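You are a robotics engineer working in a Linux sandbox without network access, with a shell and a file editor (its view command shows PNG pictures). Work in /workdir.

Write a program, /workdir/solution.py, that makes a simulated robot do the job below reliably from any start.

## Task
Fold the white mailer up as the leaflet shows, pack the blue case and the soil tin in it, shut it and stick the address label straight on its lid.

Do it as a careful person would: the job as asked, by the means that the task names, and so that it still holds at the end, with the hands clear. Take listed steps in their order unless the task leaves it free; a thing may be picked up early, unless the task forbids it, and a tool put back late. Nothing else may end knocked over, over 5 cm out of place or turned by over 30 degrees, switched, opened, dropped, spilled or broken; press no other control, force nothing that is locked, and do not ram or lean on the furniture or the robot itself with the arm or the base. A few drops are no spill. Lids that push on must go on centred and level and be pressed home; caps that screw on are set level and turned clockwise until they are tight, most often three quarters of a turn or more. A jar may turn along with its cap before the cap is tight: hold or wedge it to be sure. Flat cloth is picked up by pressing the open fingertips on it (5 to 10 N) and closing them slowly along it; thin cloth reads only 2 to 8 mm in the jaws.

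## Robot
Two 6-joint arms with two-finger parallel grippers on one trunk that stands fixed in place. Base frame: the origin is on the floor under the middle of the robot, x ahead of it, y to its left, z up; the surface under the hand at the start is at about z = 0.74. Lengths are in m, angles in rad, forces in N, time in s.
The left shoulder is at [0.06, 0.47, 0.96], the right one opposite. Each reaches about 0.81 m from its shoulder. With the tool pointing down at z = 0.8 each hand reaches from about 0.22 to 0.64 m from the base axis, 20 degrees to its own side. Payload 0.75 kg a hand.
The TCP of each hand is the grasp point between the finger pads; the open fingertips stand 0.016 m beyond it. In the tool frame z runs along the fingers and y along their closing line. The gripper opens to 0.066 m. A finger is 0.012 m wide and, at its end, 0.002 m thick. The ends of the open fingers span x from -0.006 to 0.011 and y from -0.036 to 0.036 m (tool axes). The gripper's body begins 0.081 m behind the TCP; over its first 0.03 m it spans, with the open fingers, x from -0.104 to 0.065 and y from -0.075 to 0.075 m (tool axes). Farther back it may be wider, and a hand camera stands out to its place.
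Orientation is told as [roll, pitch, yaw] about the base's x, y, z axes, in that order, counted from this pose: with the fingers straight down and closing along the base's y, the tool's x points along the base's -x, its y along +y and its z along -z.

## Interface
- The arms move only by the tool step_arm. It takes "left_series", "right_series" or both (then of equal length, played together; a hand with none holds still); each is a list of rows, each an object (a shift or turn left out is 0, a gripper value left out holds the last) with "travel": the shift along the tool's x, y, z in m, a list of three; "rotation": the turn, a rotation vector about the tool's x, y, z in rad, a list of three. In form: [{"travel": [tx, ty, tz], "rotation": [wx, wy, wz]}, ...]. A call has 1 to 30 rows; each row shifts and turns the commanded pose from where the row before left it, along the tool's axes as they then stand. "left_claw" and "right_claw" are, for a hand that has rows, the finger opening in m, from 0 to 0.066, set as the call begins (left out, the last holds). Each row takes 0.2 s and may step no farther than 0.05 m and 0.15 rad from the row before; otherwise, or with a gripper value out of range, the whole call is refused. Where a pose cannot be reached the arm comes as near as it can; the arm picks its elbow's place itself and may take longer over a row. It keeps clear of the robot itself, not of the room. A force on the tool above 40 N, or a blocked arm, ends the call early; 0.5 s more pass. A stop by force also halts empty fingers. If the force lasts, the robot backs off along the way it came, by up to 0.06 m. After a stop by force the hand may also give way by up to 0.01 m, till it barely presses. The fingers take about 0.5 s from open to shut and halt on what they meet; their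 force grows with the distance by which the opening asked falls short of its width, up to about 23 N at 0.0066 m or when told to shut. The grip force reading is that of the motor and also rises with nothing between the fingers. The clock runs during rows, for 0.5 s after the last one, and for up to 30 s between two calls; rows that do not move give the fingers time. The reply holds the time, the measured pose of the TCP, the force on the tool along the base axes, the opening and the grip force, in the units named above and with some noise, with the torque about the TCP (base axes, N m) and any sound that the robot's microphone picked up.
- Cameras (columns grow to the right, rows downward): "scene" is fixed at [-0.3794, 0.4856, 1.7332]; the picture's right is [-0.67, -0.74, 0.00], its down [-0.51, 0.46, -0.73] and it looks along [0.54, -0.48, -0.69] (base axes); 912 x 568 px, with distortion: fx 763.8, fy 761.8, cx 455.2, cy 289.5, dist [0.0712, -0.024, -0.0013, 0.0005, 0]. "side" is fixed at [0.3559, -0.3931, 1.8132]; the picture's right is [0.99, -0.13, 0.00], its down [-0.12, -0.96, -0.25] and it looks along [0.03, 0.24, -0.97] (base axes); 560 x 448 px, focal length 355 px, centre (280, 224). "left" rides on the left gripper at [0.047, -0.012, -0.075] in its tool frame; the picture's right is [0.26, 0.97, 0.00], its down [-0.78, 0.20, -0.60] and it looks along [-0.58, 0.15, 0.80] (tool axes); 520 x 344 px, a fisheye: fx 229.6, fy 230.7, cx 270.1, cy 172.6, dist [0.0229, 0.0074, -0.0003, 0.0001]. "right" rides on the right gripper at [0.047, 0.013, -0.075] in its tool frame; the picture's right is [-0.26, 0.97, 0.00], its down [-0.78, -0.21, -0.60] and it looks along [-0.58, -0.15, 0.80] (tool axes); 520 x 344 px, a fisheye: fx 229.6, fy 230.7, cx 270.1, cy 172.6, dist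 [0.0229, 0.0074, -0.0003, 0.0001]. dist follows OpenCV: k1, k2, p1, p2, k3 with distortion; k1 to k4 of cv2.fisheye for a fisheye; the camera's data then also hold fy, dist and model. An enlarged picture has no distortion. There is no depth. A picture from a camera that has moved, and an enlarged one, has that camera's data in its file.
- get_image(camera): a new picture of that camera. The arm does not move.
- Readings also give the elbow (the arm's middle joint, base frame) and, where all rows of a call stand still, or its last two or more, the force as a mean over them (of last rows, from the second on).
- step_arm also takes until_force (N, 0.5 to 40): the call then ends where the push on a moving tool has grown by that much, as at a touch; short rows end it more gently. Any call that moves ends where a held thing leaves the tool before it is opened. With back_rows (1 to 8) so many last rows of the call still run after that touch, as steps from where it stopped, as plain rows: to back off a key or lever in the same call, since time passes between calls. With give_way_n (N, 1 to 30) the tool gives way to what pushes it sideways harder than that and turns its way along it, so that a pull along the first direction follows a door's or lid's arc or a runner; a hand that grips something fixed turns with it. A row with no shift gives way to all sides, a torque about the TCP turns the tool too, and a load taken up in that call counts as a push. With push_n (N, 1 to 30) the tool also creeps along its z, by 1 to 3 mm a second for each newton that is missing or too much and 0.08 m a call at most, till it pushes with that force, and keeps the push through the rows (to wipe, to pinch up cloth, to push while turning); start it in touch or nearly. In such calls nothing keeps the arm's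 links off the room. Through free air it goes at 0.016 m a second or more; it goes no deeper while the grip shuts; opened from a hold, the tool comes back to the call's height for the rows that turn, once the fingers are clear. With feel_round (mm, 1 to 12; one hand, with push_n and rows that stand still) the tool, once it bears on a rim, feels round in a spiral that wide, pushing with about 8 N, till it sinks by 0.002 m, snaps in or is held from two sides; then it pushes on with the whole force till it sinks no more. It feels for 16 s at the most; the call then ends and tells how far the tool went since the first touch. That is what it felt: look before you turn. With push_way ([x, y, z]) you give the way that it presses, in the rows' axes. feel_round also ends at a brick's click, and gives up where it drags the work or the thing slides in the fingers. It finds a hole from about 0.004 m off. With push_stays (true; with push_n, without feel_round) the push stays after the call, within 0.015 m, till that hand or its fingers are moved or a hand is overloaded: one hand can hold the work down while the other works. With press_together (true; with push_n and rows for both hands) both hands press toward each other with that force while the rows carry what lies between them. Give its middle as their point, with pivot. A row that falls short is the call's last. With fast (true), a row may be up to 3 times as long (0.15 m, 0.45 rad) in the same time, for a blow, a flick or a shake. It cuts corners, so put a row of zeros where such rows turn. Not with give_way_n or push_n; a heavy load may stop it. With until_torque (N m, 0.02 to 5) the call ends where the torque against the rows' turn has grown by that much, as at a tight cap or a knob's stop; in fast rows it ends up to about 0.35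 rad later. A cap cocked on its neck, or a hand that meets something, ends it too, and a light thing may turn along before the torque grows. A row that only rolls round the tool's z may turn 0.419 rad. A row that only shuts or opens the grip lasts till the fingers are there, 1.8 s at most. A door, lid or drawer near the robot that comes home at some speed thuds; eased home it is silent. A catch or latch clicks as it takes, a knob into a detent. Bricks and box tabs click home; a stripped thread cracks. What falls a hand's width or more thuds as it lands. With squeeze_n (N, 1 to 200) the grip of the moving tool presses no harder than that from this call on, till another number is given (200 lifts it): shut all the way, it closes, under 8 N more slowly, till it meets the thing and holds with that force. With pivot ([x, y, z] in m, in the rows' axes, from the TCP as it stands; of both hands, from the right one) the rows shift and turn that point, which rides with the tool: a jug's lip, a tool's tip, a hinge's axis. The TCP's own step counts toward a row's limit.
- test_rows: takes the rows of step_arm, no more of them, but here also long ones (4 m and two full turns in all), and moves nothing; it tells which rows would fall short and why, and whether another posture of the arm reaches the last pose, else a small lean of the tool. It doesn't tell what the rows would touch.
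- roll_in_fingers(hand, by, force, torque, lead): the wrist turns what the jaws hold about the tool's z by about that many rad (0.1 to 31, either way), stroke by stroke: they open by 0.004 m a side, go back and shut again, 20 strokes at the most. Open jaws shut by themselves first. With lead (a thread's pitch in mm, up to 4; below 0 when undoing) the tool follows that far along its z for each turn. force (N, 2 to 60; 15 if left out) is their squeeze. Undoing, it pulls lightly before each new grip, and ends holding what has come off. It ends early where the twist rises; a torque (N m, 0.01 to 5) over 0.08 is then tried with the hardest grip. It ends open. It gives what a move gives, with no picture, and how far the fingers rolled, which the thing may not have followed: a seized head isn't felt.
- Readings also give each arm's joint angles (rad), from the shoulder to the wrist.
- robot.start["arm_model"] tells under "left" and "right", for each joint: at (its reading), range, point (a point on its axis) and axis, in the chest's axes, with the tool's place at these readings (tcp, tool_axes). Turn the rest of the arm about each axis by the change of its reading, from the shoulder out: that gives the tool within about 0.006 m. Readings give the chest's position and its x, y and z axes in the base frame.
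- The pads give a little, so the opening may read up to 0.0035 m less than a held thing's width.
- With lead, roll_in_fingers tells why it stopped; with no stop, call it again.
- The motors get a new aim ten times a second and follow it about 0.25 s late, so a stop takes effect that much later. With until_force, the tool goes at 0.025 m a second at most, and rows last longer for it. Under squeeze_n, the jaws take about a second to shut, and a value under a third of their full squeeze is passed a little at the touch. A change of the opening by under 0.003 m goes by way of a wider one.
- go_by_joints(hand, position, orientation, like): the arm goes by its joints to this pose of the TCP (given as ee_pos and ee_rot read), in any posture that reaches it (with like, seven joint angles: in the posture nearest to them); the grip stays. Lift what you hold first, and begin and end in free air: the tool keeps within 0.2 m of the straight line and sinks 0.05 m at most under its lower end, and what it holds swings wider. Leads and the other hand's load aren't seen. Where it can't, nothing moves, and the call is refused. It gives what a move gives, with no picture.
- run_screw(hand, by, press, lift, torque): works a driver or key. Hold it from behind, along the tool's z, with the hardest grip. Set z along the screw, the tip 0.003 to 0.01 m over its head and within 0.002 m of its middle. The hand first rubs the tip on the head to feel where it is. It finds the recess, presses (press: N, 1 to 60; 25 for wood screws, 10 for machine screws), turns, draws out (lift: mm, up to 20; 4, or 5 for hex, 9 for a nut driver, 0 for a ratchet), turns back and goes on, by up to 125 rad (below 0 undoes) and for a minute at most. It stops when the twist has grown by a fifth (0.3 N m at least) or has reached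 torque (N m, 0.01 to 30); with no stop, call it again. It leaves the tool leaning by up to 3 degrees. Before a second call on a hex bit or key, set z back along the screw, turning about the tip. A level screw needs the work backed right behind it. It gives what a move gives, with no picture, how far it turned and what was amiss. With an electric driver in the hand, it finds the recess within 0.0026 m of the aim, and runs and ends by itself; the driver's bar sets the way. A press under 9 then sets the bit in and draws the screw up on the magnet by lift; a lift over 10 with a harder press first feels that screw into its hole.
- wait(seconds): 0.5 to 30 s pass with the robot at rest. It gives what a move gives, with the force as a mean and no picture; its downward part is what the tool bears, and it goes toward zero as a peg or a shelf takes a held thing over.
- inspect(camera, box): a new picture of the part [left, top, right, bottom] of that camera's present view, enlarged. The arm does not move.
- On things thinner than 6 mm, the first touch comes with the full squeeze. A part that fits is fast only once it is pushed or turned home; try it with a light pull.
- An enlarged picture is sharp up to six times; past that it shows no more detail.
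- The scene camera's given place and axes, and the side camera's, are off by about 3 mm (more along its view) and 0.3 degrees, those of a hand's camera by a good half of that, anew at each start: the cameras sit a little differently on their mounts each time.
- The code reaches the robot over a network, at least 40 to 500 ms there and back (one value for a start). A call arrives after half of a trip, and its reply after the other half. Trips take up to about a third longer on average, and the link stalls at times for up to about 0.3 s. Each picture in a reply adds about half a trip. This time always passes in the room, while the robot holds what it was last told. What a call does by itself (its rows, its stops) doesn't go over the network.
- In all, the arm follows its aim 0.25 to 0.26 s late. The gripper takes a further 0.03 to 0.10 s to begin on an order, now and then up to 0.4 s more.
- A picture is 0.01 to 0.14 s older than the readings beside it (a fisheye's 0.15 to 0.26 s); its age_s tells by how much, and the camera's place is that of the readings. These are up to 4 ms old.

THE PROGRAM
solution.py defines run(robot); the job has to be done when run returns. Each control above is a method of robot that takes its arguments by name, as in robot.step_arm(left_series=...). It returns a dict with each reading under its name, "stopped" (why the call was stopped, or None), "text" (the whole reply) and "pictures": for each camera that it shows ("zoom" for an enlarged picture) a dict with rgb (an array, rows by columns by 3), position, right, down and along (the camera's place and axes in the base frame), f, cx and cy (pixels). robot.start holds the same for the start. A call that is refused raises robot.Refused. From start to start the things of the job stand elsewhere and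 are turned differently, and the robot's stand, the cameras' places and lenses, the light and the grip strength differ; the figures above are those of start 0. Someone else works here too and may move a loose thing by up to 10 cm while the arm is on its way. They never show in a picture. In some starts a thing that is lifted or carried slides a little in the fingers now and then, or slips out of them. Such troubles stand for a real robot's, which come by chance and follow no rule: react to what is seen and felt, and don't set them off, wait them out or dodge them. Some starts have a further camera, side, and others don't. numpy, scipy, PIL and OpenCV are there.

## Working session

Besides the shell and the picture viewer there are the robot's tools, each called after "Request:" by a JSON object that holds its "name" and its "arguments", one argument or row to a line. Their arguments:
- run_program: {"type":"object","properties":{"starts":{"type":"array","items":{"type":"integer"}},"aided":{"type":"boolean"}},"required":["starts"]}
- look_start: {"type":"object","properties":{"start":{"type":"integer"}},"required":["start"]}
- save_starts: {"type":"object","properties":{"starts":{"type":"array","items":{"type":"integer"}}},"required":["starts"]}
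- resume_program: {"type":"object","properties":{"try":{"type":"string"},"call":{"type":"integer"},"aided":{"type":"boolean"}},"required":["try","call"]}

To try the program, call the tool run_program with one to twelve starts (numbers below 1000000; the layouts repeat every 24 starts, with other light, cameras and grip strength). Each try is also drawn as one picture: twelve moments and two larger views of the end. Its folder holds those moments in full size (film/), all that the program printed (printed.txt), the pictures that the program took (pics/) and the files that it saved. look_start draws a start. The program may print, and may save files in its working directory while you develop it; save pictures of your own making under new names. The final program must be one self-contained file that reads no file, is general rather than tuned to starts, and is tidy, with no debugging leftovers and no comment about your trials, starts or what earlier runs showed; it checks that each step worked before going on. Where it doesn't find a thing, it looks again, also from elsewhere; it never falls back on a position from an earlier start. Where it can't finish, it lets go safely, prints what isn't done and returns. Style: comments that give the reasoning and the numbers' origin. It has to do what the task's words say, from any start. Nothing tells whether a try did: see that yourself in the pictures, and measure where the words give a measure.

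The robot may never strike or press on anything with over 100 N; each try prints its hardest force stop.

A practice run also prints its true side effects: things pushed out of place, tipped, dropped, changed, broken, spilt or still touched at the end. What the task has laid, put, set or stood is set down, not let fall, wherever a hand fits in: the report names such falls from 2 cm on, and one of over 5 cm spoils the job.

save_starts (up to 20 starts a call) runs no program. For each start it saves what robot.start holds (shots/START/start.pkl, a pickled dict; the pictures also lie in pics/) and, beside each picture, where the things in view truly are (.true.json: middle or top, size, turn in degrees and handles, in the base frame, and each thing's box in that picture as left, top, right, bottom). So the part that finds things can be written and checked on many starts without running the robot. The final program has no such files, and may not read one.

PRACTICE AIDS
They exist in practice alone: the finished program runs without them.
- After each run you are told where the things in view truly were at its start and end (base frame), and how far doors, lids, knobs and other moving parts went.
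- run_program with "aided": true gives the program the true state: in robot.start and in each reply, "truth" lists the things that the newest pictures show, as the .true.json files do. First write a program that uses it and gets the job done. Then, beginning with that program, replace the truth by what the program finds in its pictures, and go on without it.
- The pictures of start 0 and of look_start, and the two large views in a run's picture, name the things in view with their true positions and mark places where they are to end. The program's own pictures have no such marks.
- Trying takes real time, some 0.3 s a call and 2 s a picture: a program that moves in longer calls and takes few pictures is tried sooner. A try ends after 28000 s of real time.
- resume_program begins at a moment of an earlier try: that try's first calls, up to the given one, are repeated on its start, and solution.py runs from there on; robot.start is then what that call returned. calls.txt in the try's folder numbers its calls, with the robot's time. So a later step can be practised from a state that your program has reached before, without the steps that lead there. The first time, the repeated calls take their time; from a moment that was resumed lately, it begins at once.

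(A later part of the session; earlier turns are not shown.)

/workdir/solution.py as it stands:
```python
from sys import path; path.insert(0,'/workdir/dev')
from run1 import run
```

```bash
cd /workdir; cat src/p7*.py
```

```text
# ---------------------------------------------------------------------------------------------
# Packing, shutting and labelling
# ---------------------------------------------------------------------------------------------

def find(rig, thing, hands=()):
    """Looks for a loose thing where it was last seen, then farther round with all cameras."""
    centre = thing.frame.p
    for span in (60, 180):
        views = [rig.zoom(name, centre + block((-span, span), (-span, span), (0, 20))) for name in rig.wide]
        views = [view for view in views if view] + [rig.picture(hand.name) for hand in hands]
        score, frame = spot(views, thing, centre, span, centre[2])
        if score > 0.42:
            if thing is not rig.label:
                frame = spot(views, thing, frame.p, 20, support(rig, frame.p))[1]
            thing.frame = frame
            return
    raise Setback(f"the {thing.name} is not to be seen where it was")


def support(rig, place):
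    """The height of what lies under a place: the mailer's floor, the board or the table."""
    if (np.abs(rig.mailer.frame().inverse()(place)[:2]) < (85, 58)).all():
        return CARD
    return BOARD if rig.ground.above(place * (1, 1, 0)) < 0 else 0.0


def berth(rig, thing):
    """Where a thing goes in the tray, and tool axes that can put it there.

    The wings and the tuck flap need the 15 mm along the side and front walls. The case lies in
    front, so that the gripper's rail clears the standing lid; over the tin the hand leans forward.
    """
    if thing is rig.case:
        return Pose((0, -18, CARD)), [lean(1, out, closing=Y, bulk=s * X) for out in (20, 10, 30) for s in (-1, 1)]
    return Pose((22, 27, CARD)), [lean(1, 0, forward) for forward in (22, 30)]


def choose_grip(rig, thing):
    """The hand's pose on a thing, and relative to it, that is reached best at both ends of the way."""
    hand, (target, axes) = rig.hands[1], berth(rig, thing)
    other = cKDTree((rig.tin if thing is rig.case else rig.case).points())
    tray, options = cKDTree(rig.mailer.points()), []
    for R, yaw, tip in itertools.product(axes, range(0, 360, 15 if thing.round else 180), (0, -12, 12, -24, 24)):
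        grip = fingertip(5 * Z, R, ZERO, 0)
        # Tipping the jaws sideways is a last resort; the thing then rights itself between them.
        pose = thing.frame @ flat(0, 0, yaw) @ Pose(abs(tip) / 3 * Z, turn(np.cross(R[:, 1], Z), tip)) @ grip
        body = pose(gripper_points(thing.size[1] + 16))
        room = min(other.query(body)[0].min(), tray.query(body)[0].min(), rig.ground.above(pose(GRIPPER)).min(), 10)
        reach = min(hand.leeway(stack([pose, pose + 70 * Z, rig.frame @ target @ grip + 80 * Z])).min(), 20)
        options.append((reach + 10 * min(reach, 0) + 3 * room - abs(tip), pose, grip))
    return max(options, key=lambda option: option[0])[1:]


def pick_up(rig, thing):
    """The right hand takes the case or the tin and brings it beside the tray, low over the table."""
    hand = rig.hands[1]
    for _ in range(4):
        seen, pose = thing.frame.p, rig.frame.inverse() @ choose_grip(rig, thing)[0]
        rig.fly(hand, pose + 70 * Z, claw=66)
        find(rig, thing, [hand])
        if np.linalg.norm(thing.frame.p - seen) < 15:
            break
    pose, thing.grip = choose_grip(rig, thing)
    pose = rig.frame.inverse() @ pose
    rig.fly(hand, pose + 35 * Z, claw=min(thing.size[1] + (8 if thing.frame.p[2] == CARD else 24), 66))
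    rig.arrive(hand.to())
    rig.go(hand.to(pose), step=12, hold=1)
    rig.go(hand.to(claw=0), hold=4, squeeze=200)
    rig.require(abs(hand.gap + 1.5 - thing.size[1]) < 4, f"the fingers missed the {thing.name}")
    rig.load = Load(hand, thing, hand.goal, hand.goal.inverse()(thing.points()))
    lift(rig, hand, height=30)


def set_down(rig, thing):
    hand, (target, axes) = rig.hands[1], berth(rig, thing)
    pose = target @ (thing.grip or fingertip(5 * Z, axes[0], ZERO, 0))
    rig.approach(hand.to(pose + 80 * Z))
    rig.require(hand.gap > thing.size[1] - 6, f"the {thing.name} has left the fingers")
    press(rig, hand.to(pose, push=-2 * Z))
    rig.load, thing.frame = None, rig.frame @ target
    rig.go(hand.to(claw=thing.size[1] + 6, push=ZERO), hold=3)
    lift(rig, hand, height=80)


def check_packed(rig, thing):
    if thing.frame.p[2] == CARD:
        hand = rig.hands[1]
        rig.fly(hand, Pose((30, -10, 130), lean(1, 10, 20, bulk=Y)), claw=66)
        find(rig, thing, [hand])
        target = berth(rig, thing)[0]
        thing.placed = (np.abs((rig.frame.inverse() @ thing.frame).p - target.p) < (18, 9, 1)).all()


def crease_tuck(rig):
    """The right hand grips the tuck flap from the side and twists it to 110 degrees."""
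    hand, holder, first = rig.hands[1], side_grip(rig, -1, forward=15), rig.mailer["tuck"]

    def at(angle):
        return on(rig, "tuck", (50, 269.5, 1.5), {"tuck": angle}) @ Pose(R=tool(-X, Z, -Y))

    rig.approach(hover(holder, 45), hand.to(at(first).back(60), claw=40), creases=["lid"])
    hold_side(rig, holder)
    grasp(rig, hand.to(at(first)))
    rig.go(hand.to(*[at(a) for a in sweep(first, 110, 7.5)]), swing=8, hold=5)
    rig.go(hand.to(*[at(a) for a in sweep(110, 58, 7.5)]), swing=8)
    rig.expect({"tuck": 54})
    let_go(rig, hand, 24, 70)
    let_go(rig, holder.hand)


def wing_grip(rig, s, angle):
    """From above and outside, so that the hand clears the lid while it turns the wing in."""
    return (on(rig, ("wing", s), (119.5 * s, 192, 1.5), {("wing", s): angle})
            @ Pose(R=tool(polar(-Y, -s * X, 41), Z, -s * X)))


def crease_wing(rig, s):
    """Twists a wing in as far as the wrist goes, then squeezes it flat on the lid and stays.

    It has to spring back to more than square to slip in beside the side wall. The other hand
    holds the lid meanwhile, and is told the counterpart of the push.
    """
    hand, other, wing = rig.hands[s], rig.hands[-s], ("wing", s)
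    if rig.mailer[wing] < 45:
        grasp(rig, hand.to(wing_grip(rig, s, rig.mailer[wing])))
        rig.go(hand.to(*[wing_grip(rig, s, a) for a in sweep(rig.mailer[wing], 108, 7.5)]), swing=8, hold=8)
        rig.go(hand.to(*[wing_grip(rig, s, a) for a in sweep(108, 58, 7.5)]), swing=8)
        rig.expect({wing: 57})
        let_go(rig, hand, 24, 60)
    lid, first = on(rig, "lid", ZERO).R, rig.mailer[wing]

    def axes(yaw):
        return lid @ turn(Y, s * yaw) @ tool(polar(-s * X, -Y, 25), Z, Y)

    def at(angle, gap=42, yaw=12):
        """The front fingertip on the wing's outside; the other finger passes behind the lid."""
        return Pose(on(rig, wing, (112.5 * s, 179, 0), {wing: angle}).p, axes(yaw)) @ Pose(
            -np.sign(axes(yaw)[:, 1] @ lid[:, 2]) * (gap / 2 + 1) * Y)

    def push(poses, force, gap, **options):
        rig.go(hand.to(*poses, claw=gap, push=-s * force * X), other.to(push=0.8 * s * force * X), ramp=True, **options)

    rig.fly(hand, at(first) + (45 * s, 0, 15), claw=42)
    rig.arrive(hand.to(at(first) + 10 * s * X))
    push([at(a) for a in (first, *sweep(first, 120, 12))], 5, 42, step=7)
    push([at(130, 30, 6)], 5, 30, hold=1)
    push([at(142, 22, 6)], 3, 22, hold=1)
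    push([Pose(on(rig, "lid", (52 * s, 179, 4.5)).p, axes(0))], 0, 0, hold=4)
    rig.require(hand.gap > 3.5, "the wing slipped from the fingers")
    rig.expect({wing: 172})
    rig.wait(2)


def crease_wings(rig):
    hands = rig.hands
    grips = {s: wing_grip(rig, s, rig.mailer["wing", s]) for s in SIDES}
    rig.approach(*[hands[s].to(grips[s].back(60), claw=40) for s in SIDES])
    grasp(rig, hands[-1].to(grips[-1]))
    crease_wing(rig, 1)
    if rig.mailer["wing", -1] >= 45:
        let_go(rig, hands[-1], 24, 60)
    crease_wing(rig, -1)
    # The jaws open wide and forward, for the wings spring out between them.
    front = on(rig, "lid", ZERO).R[:, 2]
    rig.go(*[hand.to(rig.goal(hand) + 22 * front, claw=66, push=ZERO) for hand in hands.values()], hold=2)
    rig.expect({("wing", s): 98 for s in SIDES})
    rig.go(*[hand.to(rig.goal(hand) + 48 * s * X, rig.goal(hand) + (100 * s, 0, 30)) for s, hand in hands.items()], step=20)


def behind_lid(rig, angle, height, off=0):
    """The left fingertips on the lid's outside, `height` above its crease, coming from the left."""
    return Pose(on(rig, "lid", (-32, 117 + height, -off), {"lid": angle}).p, tool((0.72, -0.2, -0.66), (0, -0.85, 0.5), Z))


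def crease_lid(rig):
    """A first bend softens the lid's crease, which would otherwise push the tray about."""
    hand, first = rig.hands[-1], rig.mailer["lid"]
    holder = rig.hands[1].to(fingertip((89.5, 10, 60), lean(1, 40, closing=Y, bulk=X), ZERO, 20), claw=20, push=-10 * Z)
    rig.approach(hand.to(behind_lid(rig, first, 50, 30), claw=0), hover(holder, 40))
    press(rig, holder)
    for angle in sweep(first, 50, 25):
        force = 4 * on(rig, "lid", ZERO, {"lid": angle}).R[:, 2]
        rig.go(hand.to(behind_lid(rig, angle, 50), push=force), holder.hand.to(push=holder.push - 0.7 * force * Y),
               step=6, ramp=True)
    rig.go(hand.to(behind_lid(rig, 20, 50, 15), push=ZERO), holder.hand.to(push=holder.push), step=10, ramp=True)
    rig.expect({"lid": 22})
    rig.go(holder.hand.to(rig.goal(holder.hand) + (10, 0, 15), rig.goal(holder.hand) + (60, 0, 50), push=ZERO))


def shut(rig):
    """The right fingertips steer the tuck flap, and by it the lid, in behind the front wall.

    The left ones follow the lid near its crease, keep the tray from sliding and press it home.
    """
    hand, other = rig.hands[1], rig.hands[-1]
    first, rest = rig.mailer["lid"], rig.mailer["tuck"]

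    def flap(lid, tuck):
        return on(rig, "tuck", (-15, 271.5, -2), {"lid": lid, "tuck": tuck}).p

    def force(lid, tuck):
        """The push that balances both creases, at 5.8 N mm per degree of elastic bend."""
        levers = [flap(lid, tuck) - on(rig, name, (0, y, 1.5), {"lid": lid}).p for name, y in (("lid", 117), ("tuck", 231.5))]
        moments = 5.8 * np.array([0.6 * min(lid - first, 9 + 0.42 * lid), tuck - rest])
        return np.r_[0, np.linalg.solve([(-lever[2], lever[1]) for lever in levers], moments)]

    def axes(forward):
        return lean(1, 22 - 0.4 * forward, forward)

    rig.approach(hand.to(Pose(flap(first, rest) + 40 * Z, axes(5)), claw=0),
                 other.to(behind_lid(rig, first, 25) + (-20, 25, 50), claw=0))
    rig.arrive(hand.to(Pose(flap(first, rest) + 8 * Z, axes(5))), other.to(behind_lid(rig, first, 25, 8)))
    # Each stage: angles of lid and tuck flap to pass through, the right hand's lean, the left one's push.
    for path, forward, backing in (([(first, rest), (first + 8, 62), (first + 14, 75)], 10, 1), ([(48, 88), (54, 97)], 18, 3),
                                   ([(62, 101)], 25, 4), ([(70, 101)], 25, 5), ([(76, 100)], 25, 5)):
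        path = [(max(lid, first), max(tuck, rest)) for lid, tuck in path]
        inward = on(rig, "lid", ZERO, {"lid": path[-1][0]}).R[:, 2]
        rig.go(hand.to(*[Pose(flap(*angles), axes(forward)) for angles in path], push=force(*path[-1])),
               other.to(*[behind_lid(rig, lid, 25, 5) for lid, _ in path], push=backing * (inward - 0.3 * Y)),
               step=6, ramp=True)
        rig.expect(dict(zip(("lid", "tuck"), path[-1])))
    start = rig.goal(hand)
    rig.go(hand.to(start + (0, -15, 3), start + (0, -35, 25), push=ZERO),
           other.to(behind_lid(rig, 80, 25), push=(0, -2, -12)), ramp=True, step=8)
    rig.expect({"lid": 98, "tuck": 82})
    rig.go(other.to(rig.goal(other) + (-60, 0, 80), push=ZERO), hand.to(rig.goal(hand) + (40, 0, 50)))


def square_up(rig):
    """Front and back still lean out by 6 degrees. Pushed upright, they stay by the ears' friction."""
    def at(s, y, z=45):
        return Pose((0, -s * y, z), lean(1, 22, 8) if s > 0 else lean(-1, 28, -10, bulk=Y))

    hands = rig.hands
    rig.approach(*[hand.to(at(s, 85, 100), claw=0) for s, hand in hands.items()])
    rig.arrive(*[hand.to(at(s, 80)) for s, hand in hands.items()])
    rig.go(*[hand.to(at(s, 67), push=8 * s * Y) for s, hand in hands.items()], step=2, hold=4, ramp=True)
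    rig.expect({"front": 90, "back": 89, "lid": 93, "tuck": 87})
    rig.go(*[hand.to(at(s, 85, 47), push=ZERO) for s, hand in hands.items()], step=5, ramp=True)
    lift(rig, *hands.values(), height=55)
    rig.squared = True


# The left hand takes the label by the near left corner of the end that stands over the feeder,
# with one finger under it. The fingers point along its width, 30 degrees down.
LABEL_GRIP = Pose((-22, -37, -2), tool(polar(polar(X, Y, 3), -Z, 30), Z, Y))
LID_TOP = 59.5


def fetch_label(rig):
    hand, label = rig.hands[-1], rig.label

    def at(x=0, y=0, z=0):
        # The feeder holds the label's free end toward the robot.
        frame = label.frame @ flat(0, 0, 180 * (label.frame.R[0, 1] < 0))
        return rig.frame.inverse() @ frame @ (LABEL_GRIP + (x, y, z))

    for _ in range(4):
        seen = label.frame.p
        rig.fly(hand, at(-40, 0, 45), claw=22)
        find(rig, label, [hand])
        if np.linalg.norm(label.frame.p - seen) < 15:
            break
    rig.arrive(hand.to(at(-40, 0, 45), at(-35)))
    rig.go(hand.to(at()), step=10, hold=1)
    rig.go(hand.to(claw=0), hold=4, squeeze=200)
    rig.load = Load(hand, label, hand.goal, LABEL_GRIP.inverse()(block((-35, 35), (-43, 43), (-40, 0))))
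    rig.go(hand.to(at(0, -10, 10)), step=4)         # peeled toward the free end
    rig.go(hand.to(at(0, -20, 60)), step=8)


def lay_label(rig):
    """The label hangs at 38 degrees. Its low edge touches first, and the hand unrolls it from there."""
    hand = rig.hands[-1]
    holder = rig.hands[1].to(Pose((22, 0, LID_TOP), lean(1, 20, 5)), claw=0, push=-4 * Z)

    def at(x, y, z):
        return LABEL_GRIP + (x + 4, y - 2, z + 2 + LID_TOP)

    rig.approach(hand.to(at(11, 0, 65)), holder.hand.to(holder.poses[0] + (70, 0, 60), claw=0))
    rig.arrive(hand.to(at(11, 0, 50)))
    rig.go(hand.to(at(11, 0, 36), at(6, 0, 25), at(2.5, 0, 15), at(0, 0, 6)), step=4, hold=1)
    rig.go(hover(holder, 40))
    press(rig, holder)
    rig.load = None
    rig.go(hand.to(at(0, 0, 8), claw=10), hold=2)
    rig.go(hand.to(at(-10, -6, 8), at(-30, -15, 12), at(-60, -15, 40)), step=8)
    lift(rig, holder.hand, height=50)


def check_labelled(rig):
    """The label is as white as the lid; its print shows that it lies there."""
    area = rig.frame(grid(np.arange(-30, 30), np.arange(-38, 38), [LID_TOP]))
    view = rig.zoom("scene", area)
    white = view.sample(area, view.white)[0]
    rig.label.placed = np.mean(white < 0.7 * np.nanpercentile(white, 80)) > 0.04


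def wipe_label(rig):
    """Opening the pressed fingers wipes outward from the middle, and does not drag the mailer."""
    hand = rig.hands[-1]
    lanes = [Pose((0, y, LID_TOP), lean(-1, 0, 8)) for y in (0, 12, 24, 36, -12, -24, -36)]
    rig.approach(hand.to(lanes[0] + 40 * Z, claw=0))
    for lane in lanes:
        rig.go(hand.to(lane + 8 * Z, claw=0), hold=2)
        rig.go(hand.to(lane, push=-4 * Z), step=4, hold=1)
        rig.go(hand.to(claw=66), hold=2)
        rig.go(hand.to(lane + 10 * Z, push=ZERO))
    lift(rig, hand, height=40)
    rig.wiped = True
```

```bash
cd /workdir; cat src/p8*.py src/p9*.py; cat dev/plan_test.py dev/env.py dev/build.py
```

```text
# ---------------------------------------------------------------------------------------------
# Planning: no one place suits all steps, so the mailer is slid to where the next ones fit
# ---------------------------------------------------------------------------------------------

# The places considered: x, y and yaw, in steps of 10 mm and 10 degrees.
PLACES = grid(np.arange(250, 491, 10), np.arange(-200, 201, 10), np.arange(-180, 180, 10))
LATTICE = (25, 41, 36)
FLOOR_CORNERS = grid([-85, 85], [-45, 45], [0])


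class Rehearsal(Rig):
    """Goes through moves without the robot, and notes the poses and the room that they take."""

    def __init__(self, rig):
        vars(self).update(vars(rig), frame=Pose(), attempt=0)
        self.hands = {s: copy.copy(hand) for s, hand in rig.hands.items()}
        self.case, self.tin = copy.copy(rig.case), copy.copy(rig.tin)
        self.mailer = rig.mailer.but(dict(x=0, y=0, yaw=0))
        self.poses, self.solids = {}, [self.mailer.points()]

    def follow(self, paths, times, **options):
        for (hand, _, claw, _), path in paths.items():
            hand.goal, hand.gap = path[-1], hand.gap if claw is None else claw
            for pose in path:
                # Poses within about 15 mm and 10 degrees of each other count as one.
                key = (hand.side, *np.rint(pose.p / 15), *np.rint(5 * pose.R.ravel()))
                if key not in self.poses:
                    self.poses[key] = (hand, pose)
                    self.solids.append(pose(gripper_points(hand.gap)))

    def fly(self, hand, pose, claw=None):
        self.follow({hand.to(claw=claw): stack([pose])}, None)

    def arrive(self, *moves):
        self.go(*moves)

    def skip(self, *args, **options):
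        pass

    look = wait = require = skip

    def fits(self, places):
        """For each place of the mailer: is all that was noted in reach and clear of other things?"""
        frames = flat(*np.transpose(places))
        good = self.ground.table[self.ground.cell(frames(FLOOR_CORNERS))].all(1)
        for hand, pose in self.poses.values():
            good[good] = hand.leeway(frames[good] @ pose) > 0
        solids = np.vstack(self.solids)
        solids = np.maximum(solids[solids[:, 2].argsort()], (-np.inf, -np.inf, 0))
        lowest = solids[np.unique(np.rint(solids[:, :2] / 8), axis=0, return_index=True)[1]]
        for part in range(20):
            good[good] = self.ground.above(frames[good](lowest[part::20])).min(1) >= 0
        return good


def place_of(rig):
    return np.array([rig.mailer["x"], rig.mailer["y"], wrap(rig.mailer["yaw"])])


def best_place(rig, steps):
    """The place that suits the longest run of the coming steps, with 20 mm to spare if it can."""
    # Most steps need the lid to point away from the robot.
    good, scores = np.abs(PLACES[:, 2] + 90) <= 40, []
    for step in steps:
        rig = Rehearsal(rig)
        step.do(rig)
        good[good] = rig.fits(PLACES[good])
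        if not good.any():
            break
        spare = distance_transform_edt(good.reshape(LATTICE), sampling=(10, 10, 14)).ravel()
        scores.append(np.minimum(spare, 20) + 0.02 * spare)
    if not scores:
        raise Stuck(f"there is no room to {steps[0].name}")
    return PLACES[np.argmax(10 * (scores[0] > 0) * len(scores) + sum(scores))]


def handles(rig):
    """Pairs of moves that press both hands on the mailer, far enough apart to turn it as well."""
    mailer = rig.mailer
    spots = [(89.5 * s, -20, 60) if mailer["outer", s] > 80 else (138 * s, 0, CARD) if mailer["outer", s] < 5
             else (65 * s, 0, CARD) for s in SIDES]
    if mailer["front"] < 5 and mailer["back"] < 5:
        spots += [(0, 180, CARD), (0, -95, CARD)]
    for pair in itertools.permutations(np.array(spots), 2):
        out = unit((pair[0] - pair[1]) * (1, 1, 0))
        along = np.cross(Z, out)
        yield [rig.hands[s].to(fingertip(spot, turn(along, 17 * s) @ tool(-Z, along, s * out), ZERO, 20), claw=20, push=-5 * Z)
               for s, spot in zip(SIDES, pair)]


def routes(rig, target):
    """For each pair of handles the price of passing each place, and the cost from each to the target."""
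    free = Rehearsal(rig).fits(PLACES).reshape(LATTICE)
    frames, prices = flat(*PLACES.T), []
    for moves in handles(rig):
        trial = Rehearsal(rig)
        trial.solids = []
        for move in moves:
            trial.fly(move.hand, move.poses[0], move.claw)
            trial.fly(move.hand, move.poses[0] + 60 * Z)
        tips = frames(np.array([move.poses[0].p for move in moves]))
        # The arms must not cross, and the table has to bear the fingertips.
        good = (unit(tips[:, 1] - tips[:, 0])[:, 1] > 0.55) & rig.ground.table[rig.ground.cell(tips)].all(1)
        good[good] = trial.fits(PLACES[good])
        prices.append(1 + 30 * ~free + 2 * ~minimum_filter(free, (3, 3, 1)) + 100 * ~good.reshape(LATTICE))
    price, cost = np.min(prices, 0), np.where((PLACES == target).all(1), 0, np.inf).reshape(LATTICE)
    for _ in range(sum(LATTICE)):
        cost = np.minimum(cost, price + minimum_filter(cost, 3, mode=("nearest", "nearest", "wrap")))
    return np.reshape(prices, (len(prices), -1)), cost.ravel()


def next_leg(rig, prices, cost):
    """The handles and the end of the straight leg, up to 150 mm and 45 degrees, that gains most."""
    here = place_of(rig)
    shifts = np.c_[(PLACES - here)[:, :2], wrap(PLACES[:, 2] - here[2])]
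    near = np.flatnonzero((np.abs(shifts) <= (150, 150, 45)).all(1))
    passed = np.rint((here + shifts[near, None] * np.linspace(0, 1, 12)[:, None] - PLACES[0]) / 10).astype(int)
    passed = np.ravel_multi_index(tuple(np.moveaxis(passed, -1, 0)), LATTICE, mode=("clip", "clip", "wrap"))
    length = np.abs(shifts[near]).max(1) / 10 + 0.01 * np.linalg.norm(shifts[near], axis=1)
    totals = cost[near] + 0.7 * length * prices[:, passed].mean(-1) + prices[:, passed[:, 0]]
    pair, end = np.unravel_index(totals.argmin(), totals.shape)
    return list(handles(rig))[pair], here + shifts[near[end]]


def slide(rig, moves, end):
    rig.approach(*[hover(move, 60) for move in moves])
    press(rig, *moves)
    way = [rig.frame.inverse() @ flat(*place)
           for place in np.linspace(place_of(rig), place_of(rig) + wrap(end - place_of(rig), np.array([1e4, 1e4, 360])), 7)[1:]]
    drags = []
    for hand, (pose,), _, push in moves:
        shift = (way[-1] @ pose).p - pose.p
        # About 3 N overcome the table's friction.
        drags.append(hand.to(*[part @ pose for part in way], push=push + 3 * shift / max(np.linalg.norm(shift), 10)))
    rig.go(*drags, step=10, swing=4, hold=1)
    # The soft arms fall short, so they go on by as much again, and lift from where they truly are.
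    short = {hand: (rig.goal(hand).p - rig.where(hand).p) * (1, 1, 0) for hand in rig.hands.values()}
    rig.go(*[hand.to(rig.goal(hand) + shift) for hand, shift in short.items()], step=3, hold=1)
    rig.go(*[hand.to(rig.where(hand) + 10 * Z, rig.where(hand) + 60 * Z, push=ZERO) for hand in short])
    rig.expect(dict(zip(("x", "y", "yaw"), end)))
    rig.look(hands=short)


def make_room(rig, steps):
    """Slides the mailer to a better place if the first of the steps does not fit where it lies."""
    trial = Rehearsal(rig)
    steps[0].do(trial)
    if trial.fits([place_of(rig)])[0]:
        return
    target = best_place(rig, steps)
    prices, cost = routes(rig, target)
    for leg in range(10):
        slide(rig, *next_leg(rig, prices, cost))
        miss = np.abs(wrap(place_of(rig) - target, np.array([1e4, 1e4, 360]))) / (7, 7, 3)
        if miss.max() < 1 + 0.3 * leg and (miss.max() < 0.6 or trial.fits([place_of(rig)])[0]):
            return rig.withdraw()
    raise Setback("the mailer will not slide to its place")


# ---------------------------------------------------------------------------------------------
# The job
# ---------------------------------------------------------------------------------------------

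# Where the left hand looks at the blank from (the right one mirrors it): place, fingers, closing
# line and mount. They differ in every joint, so that each joint's reading error can be told apart.
LOOKOUTS = (((330, 170, 150), (0, -0.3, -1), X, -Y), ((430, 120, 130), (0.25, -0.25, -1), Y, -X),
            ((300, 70, 140), (0.1, 0, -1), Y, X), ((400, 200, 170), (0, -0.8, -0.6), X, Y),
            ((330, 130, 130), (-0.3, 0.25, -1), Y, X), ((400, 30, 130), (0.3, -0.4, -1), Y, X))


def survey(rig):
    """Finds the blank, calibrates arms and cameras on its outline, and maps what stands round it."""
    for hand in rig.hands.values():
        rig.take_aim(hand, rig.parking(hand))
        hand.goal = hand.pose()
        rig.park(hand)
    wide = [rig.picture(name) for name in rig.wide]
    rig.mailer = locate(wide, rig.mailer.but(dict(x=380, y=0)), 260, 180)
    views = [view for view in (rig.zoom(name, rig.mailer.points()) for name in rig.wide) if view]
    fit(views, rig.mailer, dict(x=30, y=30, yaw=10))
    rig.frame = Pose()
    for s, hand in rig.hands.items():
        views.append(rig.picture(hand.name))
        for lookout in LOOKOUTS:
            place, fingers, closing, bulk = np.array(lookout) * (1, -s, 1)
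            rig.fly(hand, Pose(place, tool(fingers, closing, bulk)))
            views.append(rig.picture(hand.name))
        wide += [rig.picture(name) for name in rig.wide]        # now the arm hides other things
        rig.park(hand)
    fit(views, rig.mailer, dict(x=10, y=10, yaw=2), (40, 30, 20, 12, 8, 5, 3, 3, 2), calibrate=True)
    for hand in rig.hands.values():
        found, shown = agreement([view for view in views if view.camera.hand is hand], rig.mailer)
        rig.require(found > max(0.55 * shown, 150), f"the {hand.name} hand's pictures of the blank do not agree")
    views = wide + [view for view in views if view.camera.hand]
    for thing, side in ((rig.case, 1), (rig.label, -1)):
        score, thing.frame = spot(views, thing, (430, -320 * side), 300, thing.frame.p[2])
        rig.require(score > 0.3, f"the {thing.name} is not to be seen")
    rig.tin.frame = rig.case.frame      # it shares the board; a closer look will find it
    rig.ground.carve(views + list(rig.wide.values()), rig.mailer, rig.case)
    rig.look()


# `do` is what happens at the mailer, `fetch` what comes before that elsewhere. Afterwards the
# `creases` are measured, `check` looks at the loose things, and `done` judges.
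Step = namedtuple("Step", "name do done creases fetch check", defaults=((), None, None))


def steps_of_job():
    def bent(least, *creases):
        return lambda rig: all(rig.mailer[crease] > least for crease in creases)

    def crease_step(name, do, least, *creases, also=()):
        return Step(name, do, bent(least, *creases), also + creases)

    def packing(name):
        def with_thing(function):
            return lambda rig: function(rig, getattr(rig, name))
        return Step(f"pack the {name}", with_thing(set_down), with_thing(lambda rig, thing: thing.placed), (),
                    with_thing(pick_up), with_thing(check_packed))

    word, steps = {1: "right", -1: "left"}, []
    for s in SIDES:
        steps += [crease_step(f"lift the {word[s]} back ear", partial(prise, flap=BACK_EAR[s], slant=12), 4, ("back ear", s)),
                  crease_step(f"lift the {word[s]} side wall", partial(prise, flap=INNER[s]), 4, ("inner", s))]
    steps += [crease_step(f"fold the {word[s]} back ear", partial(fold_back_ear, s=s), 68, ("back ear", s)) for s in SIDES]
    steps += [crease_step("lift the front wall", partial(prise, flap=FRONT), 4, "front"),
              crease_step("fold the front wall", fold_front, 74, "front")]
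    steps += [crease_step(f"fold the {word[s]} front ear", partial(fold_front_ear, s=s), 68, ("front ear", s)) for s in (-1, 1)]
    return steps + [
        crease_step("roll the right wall", roll_right, 82, ("outer", 1), also=("back",)),
        crease_step("roll the left wall", roll_left, 82, ("outer", -1)),
        packing("case"), packing("tin"),
        crease_step("crease the tuck flap", crease_tuck, 40, "tuck"),
        crease_step("crease the wings", crease_wings, 88, ("wing", 1), ("wing", -1)),
        crease_step("crease the lid", crease_lid, 12, "lid"),
        crease_step("shut the lid", shut, 84, "lid"),
        Step("square the walls", square_up, lambda rig: rig.squared, ("lid",)),
        Step("stick the label on", lay_label, lambda rig: rig.label.placed, (), fetch_label, check_labelled),
        Step("wipe the label down", wipe_label, lambda rig: rig.wiped, ("lid",))]


def put_back(rig):
    hand, thing, taken, _ = rig.load
    pose = rig.frame.inverse() @ taken
    rig.fly(hand, pose + 35 * Z)
    press(rig, hand.to(pose, push=-2 * Z))
    rig.load = None
    let_go(rig, hand, min(hand.gap + 16, 66))


def back_off(rig, trouble):
    """Gets the hands free of the card after a setback."""
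    if rig.load and (isinstance(trouble, Slipped) or rig.load.hand.gap < rig.load.thing.size[2] - 1):
        under = rig.load.hand.pose().p * (1, 1, 0)
        if rig.load.thing is not rig.label:
            rig.load.thing.frame = Pose(under + support(rig, under) * Z, rig.load.thing.frame.R)
        rig.load = None
    for hand in rig.hands.values():
        hand.goal, loaded = hand.pose(), rig.load and rig.load.hand is hand
        if cKDTree(rig.mailer.points()).query(hand.goal.p)[0] < 50 or hand.goal.p[2] < 60:
            with suppress(Setback):
                let_go(rig, hand, None if loaded else min(hand.gap + 14, 66), 55)
    if rig.load and rig.load.thing is not rig.label:
        put_back(rig)
    for hand in rig.hands.values():
        rig.fly(hand, rig.frame.inverse() @ rig.parking(hand))


def review(rig, step):
    rig.look(*step.creases)
    if step.check and not rig.load:
        step.check(rig)
        rig.withdraw()


def work(rig, steps):
    """Takes the first step that isn't done, until none is left or one has failed too often."""
    tries = Counter()
    while todo := [step for step in steps if not step.done(rig)]:
        step = todo[0]
        rig.attempt = tries[step.name]
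        tries[step.name] += 1
        if rig.attempt == 5:
            raise Stuck(f"five tries did not {step.name}")
        try:
            if not rig.load:
                make_room(rig, todo)
                if step.fetch:
                    step.fetch(rig)
            step.do(rig)
            rig.withdraw()
            review(rig, step)
        except Setback as trouble:
            print(f"Trying again to {step.name}: {trouble}.")
            for mend in (partial(back_off, rig, trouble), partial(review, rig, step)):
                with suppress(Setback):
                    mend()


def run(robot):
    rig, steps = Rig(robot), steps_of_job()
    try:
        for last in (False, False, True):
            try:
                survey(rig)
                break
            except Setback as trouble:
                if last:
                    raise Stuck(trouble)
        work(rig, steps)
    except Stuck as trouble:
        print(f"Giving up: {trouble}. Not done: {', '.join(step.name for step in steps if not step.done(rig))}.")
    with suppress(Setback):
        if rig.load:
            put_back(rig)
        for hand in rig.hands.values():
            rig.park(hand)
import sys; sys.path.insert(0,'/workdir/dev')
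from env import *
def truth(k): return {t['name']:t for f in glob.glob(f'/workdir/shots/{k}/pics/*.true.json') for t in (lambda j: j if isinstance(j,list) else j.get('things',j))(json.load(open(f)))}
def fake(k):
    class R: start=pickle.load(open(f'/workdir/shots/{k}/start.pkl','rb'))
    r=Rig(R); T=truth(k)
    fr=lambda n:flat(*(1e3*np.array(T[n]['centre'][:2])),T[n]['yaw'])
    m=T['white mailer']; r.mailer=r.mailer.but(dict(x=1e3*m['centre'][0],y=1e3*m['centre'][1],yaw=m['yaw'])); r.frame=r.mailer.frame()
    r.case.frame=fr('blue case')+8*Z; r.tin.frame=fr('soil tin')+8*Z; r.label.frame=fr('address label')+75*Z
    g=r.ground; g.carve(list(r.wide.values()),r.mailer,r.case); seen=g.heights.copy()
    b=fr('blue case').inverse()(g.cells); f=fr('address label').inverse()(g.cells)
    H=np.where((abs(b[:,0])<78)&(abs(b[:,1]+39)<88),26,0)+np.where((abs(f[:,0])<63)&(f[:,1]>-45)&(f[:,1]<103),85,0)
    H=np.where((g.cells[:,0]>660)&(seen.ravel()>100),330,H); g.settle(H.astype(float)); g.seen=seen
    return r
if __name__=='__main__':
    steps=steps_of_job()
    if sys.argv[1]=='maps':
        r=fake(14); g=r.ground; g.settle(np.zeros(len(g.cells))); g.table[:]=1; t=r; ims=[]
        for s in steps:
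            t0=time.time(); t=Rehearsal(t); s.do(t); ok=t.fits(PLACES).reshape(LATTICE)
            c=ok[:,:,9]; xs=np.flatnonzero(c[:,20]); 
            print(f'{s.name:28s} poses {len(t.poses)} n {ok.sum()} x@y0', (250+10*xs[[0,-1]]) if len(xs) else None,'yaws',(-180+10*np.flatnonzero(ok.any((0,1)))),f'{time.time()-t0:.1f}s')
            im=np.hstack([np.pad(ok[::-1,::-1,j]*200+40,1) for j in range(5,14)]); ims.append(im)
        cv2.imwrite('/tmp/a.png',cv2.resize(np.vstack(ims).astype(np.uint8),None,fx=2,fy=2,interpolation=0))
    else:
      for k in map(int,sys.argv[1:]):
        r=fake(k); out=f'{k}: {place_of(r)}'; t0=time.time()
        for i,s in enumerate(steps):
            t=Rehearsal(r); s.do(t)
            if not t.fits([place_of(r)])[0]:
                try: tg=best_place(r,steps[i:])
                except Stuck as e: out+=f' STUCK {i} {s.name}'; tg=None
                if tg is not None:
                    P,C=routes(r,tg); n=0; c0=C[np.abs(PLACES-place_of(r)).sum(1).argmin()]
                    while abs(wrap(place_of(r)-tg)).max()>.1 and n<10:
                        mv,end=next_leg(r,P,C); r.expect(dict(zip(('x','y','yaw'),end))); n+=1
                        if n>1 or abs(wrap(place_of(r)-tg)).max()>.1: out+=f' >{end.astype(int)}'
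                    out+=f' |{i}: {tg} cost {c0:.0f}'
            r.expect({k:v for k,v in t.mailer.state.items() if k not in('x','y','yaw')})
        print(out,f'{time.time()-t0:.0f}s',flush=True)
import sys,pickle,json,time,glob,os; sys.path.insert(0,'/workdir/dev')
import build; S=build.module(); globals().update({k:v for k,v in S.__dict__.items() if k[0]!='_'})
np.set_printoptions(suppress=True,precision=1,linewidth=200)
def overlay(view,shape,reach=3,size=None):
    im=view.rgb[...,::-1].copy(); m=match(view,shape,shape.frames(),reach)
    if len(m.points):
        for u,f,o in zip(view.pixels(m.points),m.found,m.open):
            if abs(u).max()<3000: cv2.circle(im,tuple(np.rint(u*4).astype(int).tolist()),6,(0,0,255) if f else (0,255,255) if o else (255,128,0),-1,shift=2)
    return im
def sheet(ims,path='/tmp/a.png',cols=3,size=(520,344)):
    ims=[cv2.resize(i,size,interpolation=cv2.INTER_AREA) for i in ims]; ims+=[np.zeros_like(ims[0])]*(-len(ims)%cols)
    cv2.imwrite(path,np.vstack([np.hstack(ims[i:i+cols]) for i in range(0,len(ims),cols)]))
import glob,types,sys
def text(): return ''.join(open(f).read() for f in sorted(glob.glob('/workdir/src/p*.py'))).rstrip()+'\n'
def module():
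    if 'sol' in sys.modules: return sys.modules['sol']
    m=types.ModuleType('sol'); sys.modules['sol']=m; t=text()
    import linecache; linecache.cache['sol.py']=(len(t),None,t.splitlines(True),'sol.py')
    exec(compile(t,'sol.py','exec'),m.__dict__); return m
if __name__=='__main__': open('/workdir/solution.py','w').write(text())
```

```bash
cd /workdir; df -h . | tail -1; ls runs | tail -5; ls runs/076*; ls runs/076*/pics | head; head -8 runs/076*/calls.txt; tail -3 runs/076*/calls.txt; cat dev/run1.py; sed -n 1,60p dev/bot.py; (timeout 3000 python dev/plan_test.py 0 12 16 2 17 18 8 9 5 13 4 10 15 22 1 3 6 7 11 14 19 20 21 23 > /tmp/plan.txt 2>&1 &)
```

```text
/dev/vda        252G  2.5G   79G   3% /
076_start14
077_start0
077_start13
077_start15
077_start3
c296.pkl
c297.pkl
c298.pkl
c299.pkl
c300.pkl
c301.pkl
c302.pkl
c303.pkl
c304.pkl
c305.pkl
c306.pkl
c307.pkl
calls.txt
film
film.png
pics
printed.txt
solution.py
365_zoom.json
365_zoom.png
373_zoom.json
373_zoom.png
376_zoom.json
376_zoom.png
377_zoom.json
377_zoom.png
1 1.8 s step_arm
2 3.8 s step_arm
3 4.8 s step_arm
4 6.2 s step_arm
5 8.3 s step_arm
6 10.9 s step_arm
7 11.9 s step_arm
8 14.7 s step_arm
305 588.5 s step_arm
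306 588.6 s inspect
307 588.9 s inspect
import sys,pickle,time; sys.path.insert(0,'/workdir/dev')
import build; S=build.module(); globals().update({k:v for k,v in S.__dict__.items() if k[0]!='_'})
np.set_printoptions(suppress=True,precision=1,linewidth=200)
LOOKS=[((330,170,150),(0,-.3,-1),X,-Y),((430,120,130),(.25,-.25,-1),Y,-X),((300,70,140),(.1,0,-1),Y,X),((400,200,170),(0,-.8,-.6),X,Y),((330,130,130),(-.3,.25,-1),Y,X),((400,30,130),(.3,-.4,-1),Y,X)]
def run(robot):
    r=Rig(robot); T={t['name']:t for t in robot.start['truth']}; log=[]; V=[]
    old=Hand.learn
    def learn(h):
        log.append((h.side,h.q+h.offset,h.way.copy(),h.run.copy(),h.joints(h.aim)-h.q,h.pose().p-h.goal.p)); old(h)
    Hand.learn=learn
    r.mailer=locate(list(r.wide.values()),r.mailer,260,180)
    for h in r.hands.values(): r.park(h)
    for n in r.wide:
        V.append(('wide',r.picture(n))); V.append(('blank',r.zoom(n,r.mailer.points())))
    for h in r.hands.values():
        V.append(('park',r.picture(h.name)))
        for p,f,c,b in LOOKS:
            m=np.array([1,-h.side,1]); P=Pose(m*p,tool(m*f,c,m*b))
            if h.leeway(P)<0: print('skip',p,h.leeway(P)); continue
            r.fly(h,P); e=h.pose().p-h.goal.p; r.arrive(h.to()); print(h.name,p,e,h.pose().p-h.goal.p)
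            V.append(('look',r.picture(h.name)))
            if len(V)%3==0:
              for d in (30*Z,20*X-30*Z,-20*X+10*Y): r.go(h.to(h.goal+d),free=True)
        r.park(h)
    for n in r.wide:
        for t in('blue case','address label'):
            if t in T: V.append((t,r.zoom(n,1e3*np.array(T[t]['centre'])-TABLE+block((-90,90),(-90,90),(0,1)))))
    for t,h in (('blue case',r.hands[1]),('address label',r.hands[-1])):
        c=1e3*np.array(T[t]['centre'])-TABLE; d=unit((c-h.shoulder)*[1,1,0]); R=tool(-Z+.3*d,np.cross(Z,d),d)
        r.fly(h,Pose(c,R).back(125)); r.arrive(h.to()); V.append((t,r.picture(h.name)))
    r.robot=None; pickle.dump((r,V,log,T),open('data.pkl','wb')); print(robot.wait(seconds=.5)['t'])
import sys; sys.path.insert(0,'/workdir/dev')
from arm import *
import pickle, time, cv2
from util import project
import geo,os
from scipy.spatial import cKDTree
np.set_printoptions(suppress=True,linewidth=200,precision=1)
STIFF=np.array([80,200,190,20,100,50.])
class Bot:
    def __init__(s,robot,state=None):
        s.r=robot; s.last=robot.start; s.calls=0
        if state:
            s.__dict__.update(state)
            for a in s.arm.values(): a.read(robot.start)
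        else:
            s.arm={h:Arm(robot.start,h) for h in HANDS}
            s.cams={k:{a:b for a,b in v.items() if a!='rgb'} for k,v in robot.start['pictures'].items()}
            s.o=np.zeros(3); s.Rb=np.eye(3)
        s.pics=[]; s.st0=pickle.load(open('/workdir/shots/14/start.pkl','rb'))
    def save(s,name):
        pickle.dump({k:v for k,v in s.__dict__.items() if k not in('r','pics','last','st0')},open(name+'.pkl','wb'))
    def frame(s,x,y,yaw): s.o=np.array([x,y,740.]); s.Rb=rz(yaw)
    def reframe(s,say=False):
        T={t['name']:t for t in s.last['truth']};m=T['white mailer'];P=[(0,0)];W=[m['centre'][:2]]
        for n,p in(('left outer wall',(-93,0)),('right outer wall',(93,0)),('front wall',(0,-59)),('back wall',(0,59))):
            if 'white mailer '+n in T: P.append(p);W.append(T['white mailer '+n]['pivot'][:2])
        P=np.array(P)@[1,1j];W=np.array(W)@[1e3,1e3j]
        e=((W-W.mean())*np.conj(P-P.mean())).sum()+4000*np.exp(1j*np.radians(m['yaw']));e/=abs(e);o=W.mean()-e*P.mean()
        s.frame(o.real,o.imag,np.degrees(np.angle(e)))
        if say: print(f'frame {o.real:.1f} {o.imag:.1f} {np.degrees(np.angle(e)):.1f}')
    def tip(s,h,pt=TIP,wanted=False):
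        p,R=s.arm[h].wanted() if wanted else s.arm[h].pose()
        return s.Rb.T@(p+R@pt-s.o),s.Rb.T@R
    def line(s,h,keys,pt,step,rstep):
        p,R=s.tip(h,pt,True); out=[]
        for k in keys:
            q,Q=(k if isinstance(k,tuple) and len(k)==2 else (k,R)); q=np.array(q,float)
            w=rotvec(R.T@Q); n=max(1,int(np.ceil(max(np.linalg.norm(q-p)/step,np.linalg.norm(w)/rstep)-1e-6)))
            out+=[(p+(q-p)*i/n,R@turn(w*i/n)) for i in range(1,n+1)]; p,R=q,Q
        return out
    def go(s,step=30,rstep=.11,hold=0,claw={},pt={},learn=False,kw={},push={},ramp=False,**t):
        for h,a in s.arm.items(): a.push0=getattr(a,'push',np.zeros(3)).copy() if ramp else None
        for h,F in push.items(): s.arm[h].push=s.Rb@np.array(F,float)
        paths={}
        for h,keys in t.items():
            if not isinstance(keys,list): keys=[keys]
            k=np.array(pt.get(h,TIP),float)
            paths[h]=[(s.o+s.Rb@(p-R@k),s.Rb@R) for p,R in s.line(h,keys,k,step,rstep)]
        n=max(len(v) for v in paths.values())
        Q={}
        for h,v in paths.items():
            a=s.arm[h]; q=a.goal+a.offset; L=[q]
            for p,R in v:
                q,miss=a.ik(p,R,q); L.append(q)
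                if miss>1: print('MISS',h,round(miss),s.Rb.T@(p-s.o)); raise SystemExit
            L=np.array(L)-a.offset
            u=np.linspace(0,len(v),n+1)[1:]
            L=np.array([np.interp(u,np.arange(len(L)),L[:,j]) for j in range(6)]).T
            Q[h]=np.r_[L,[L[-1]]*hold] if hold else L
        s.check(Q,claw)
```

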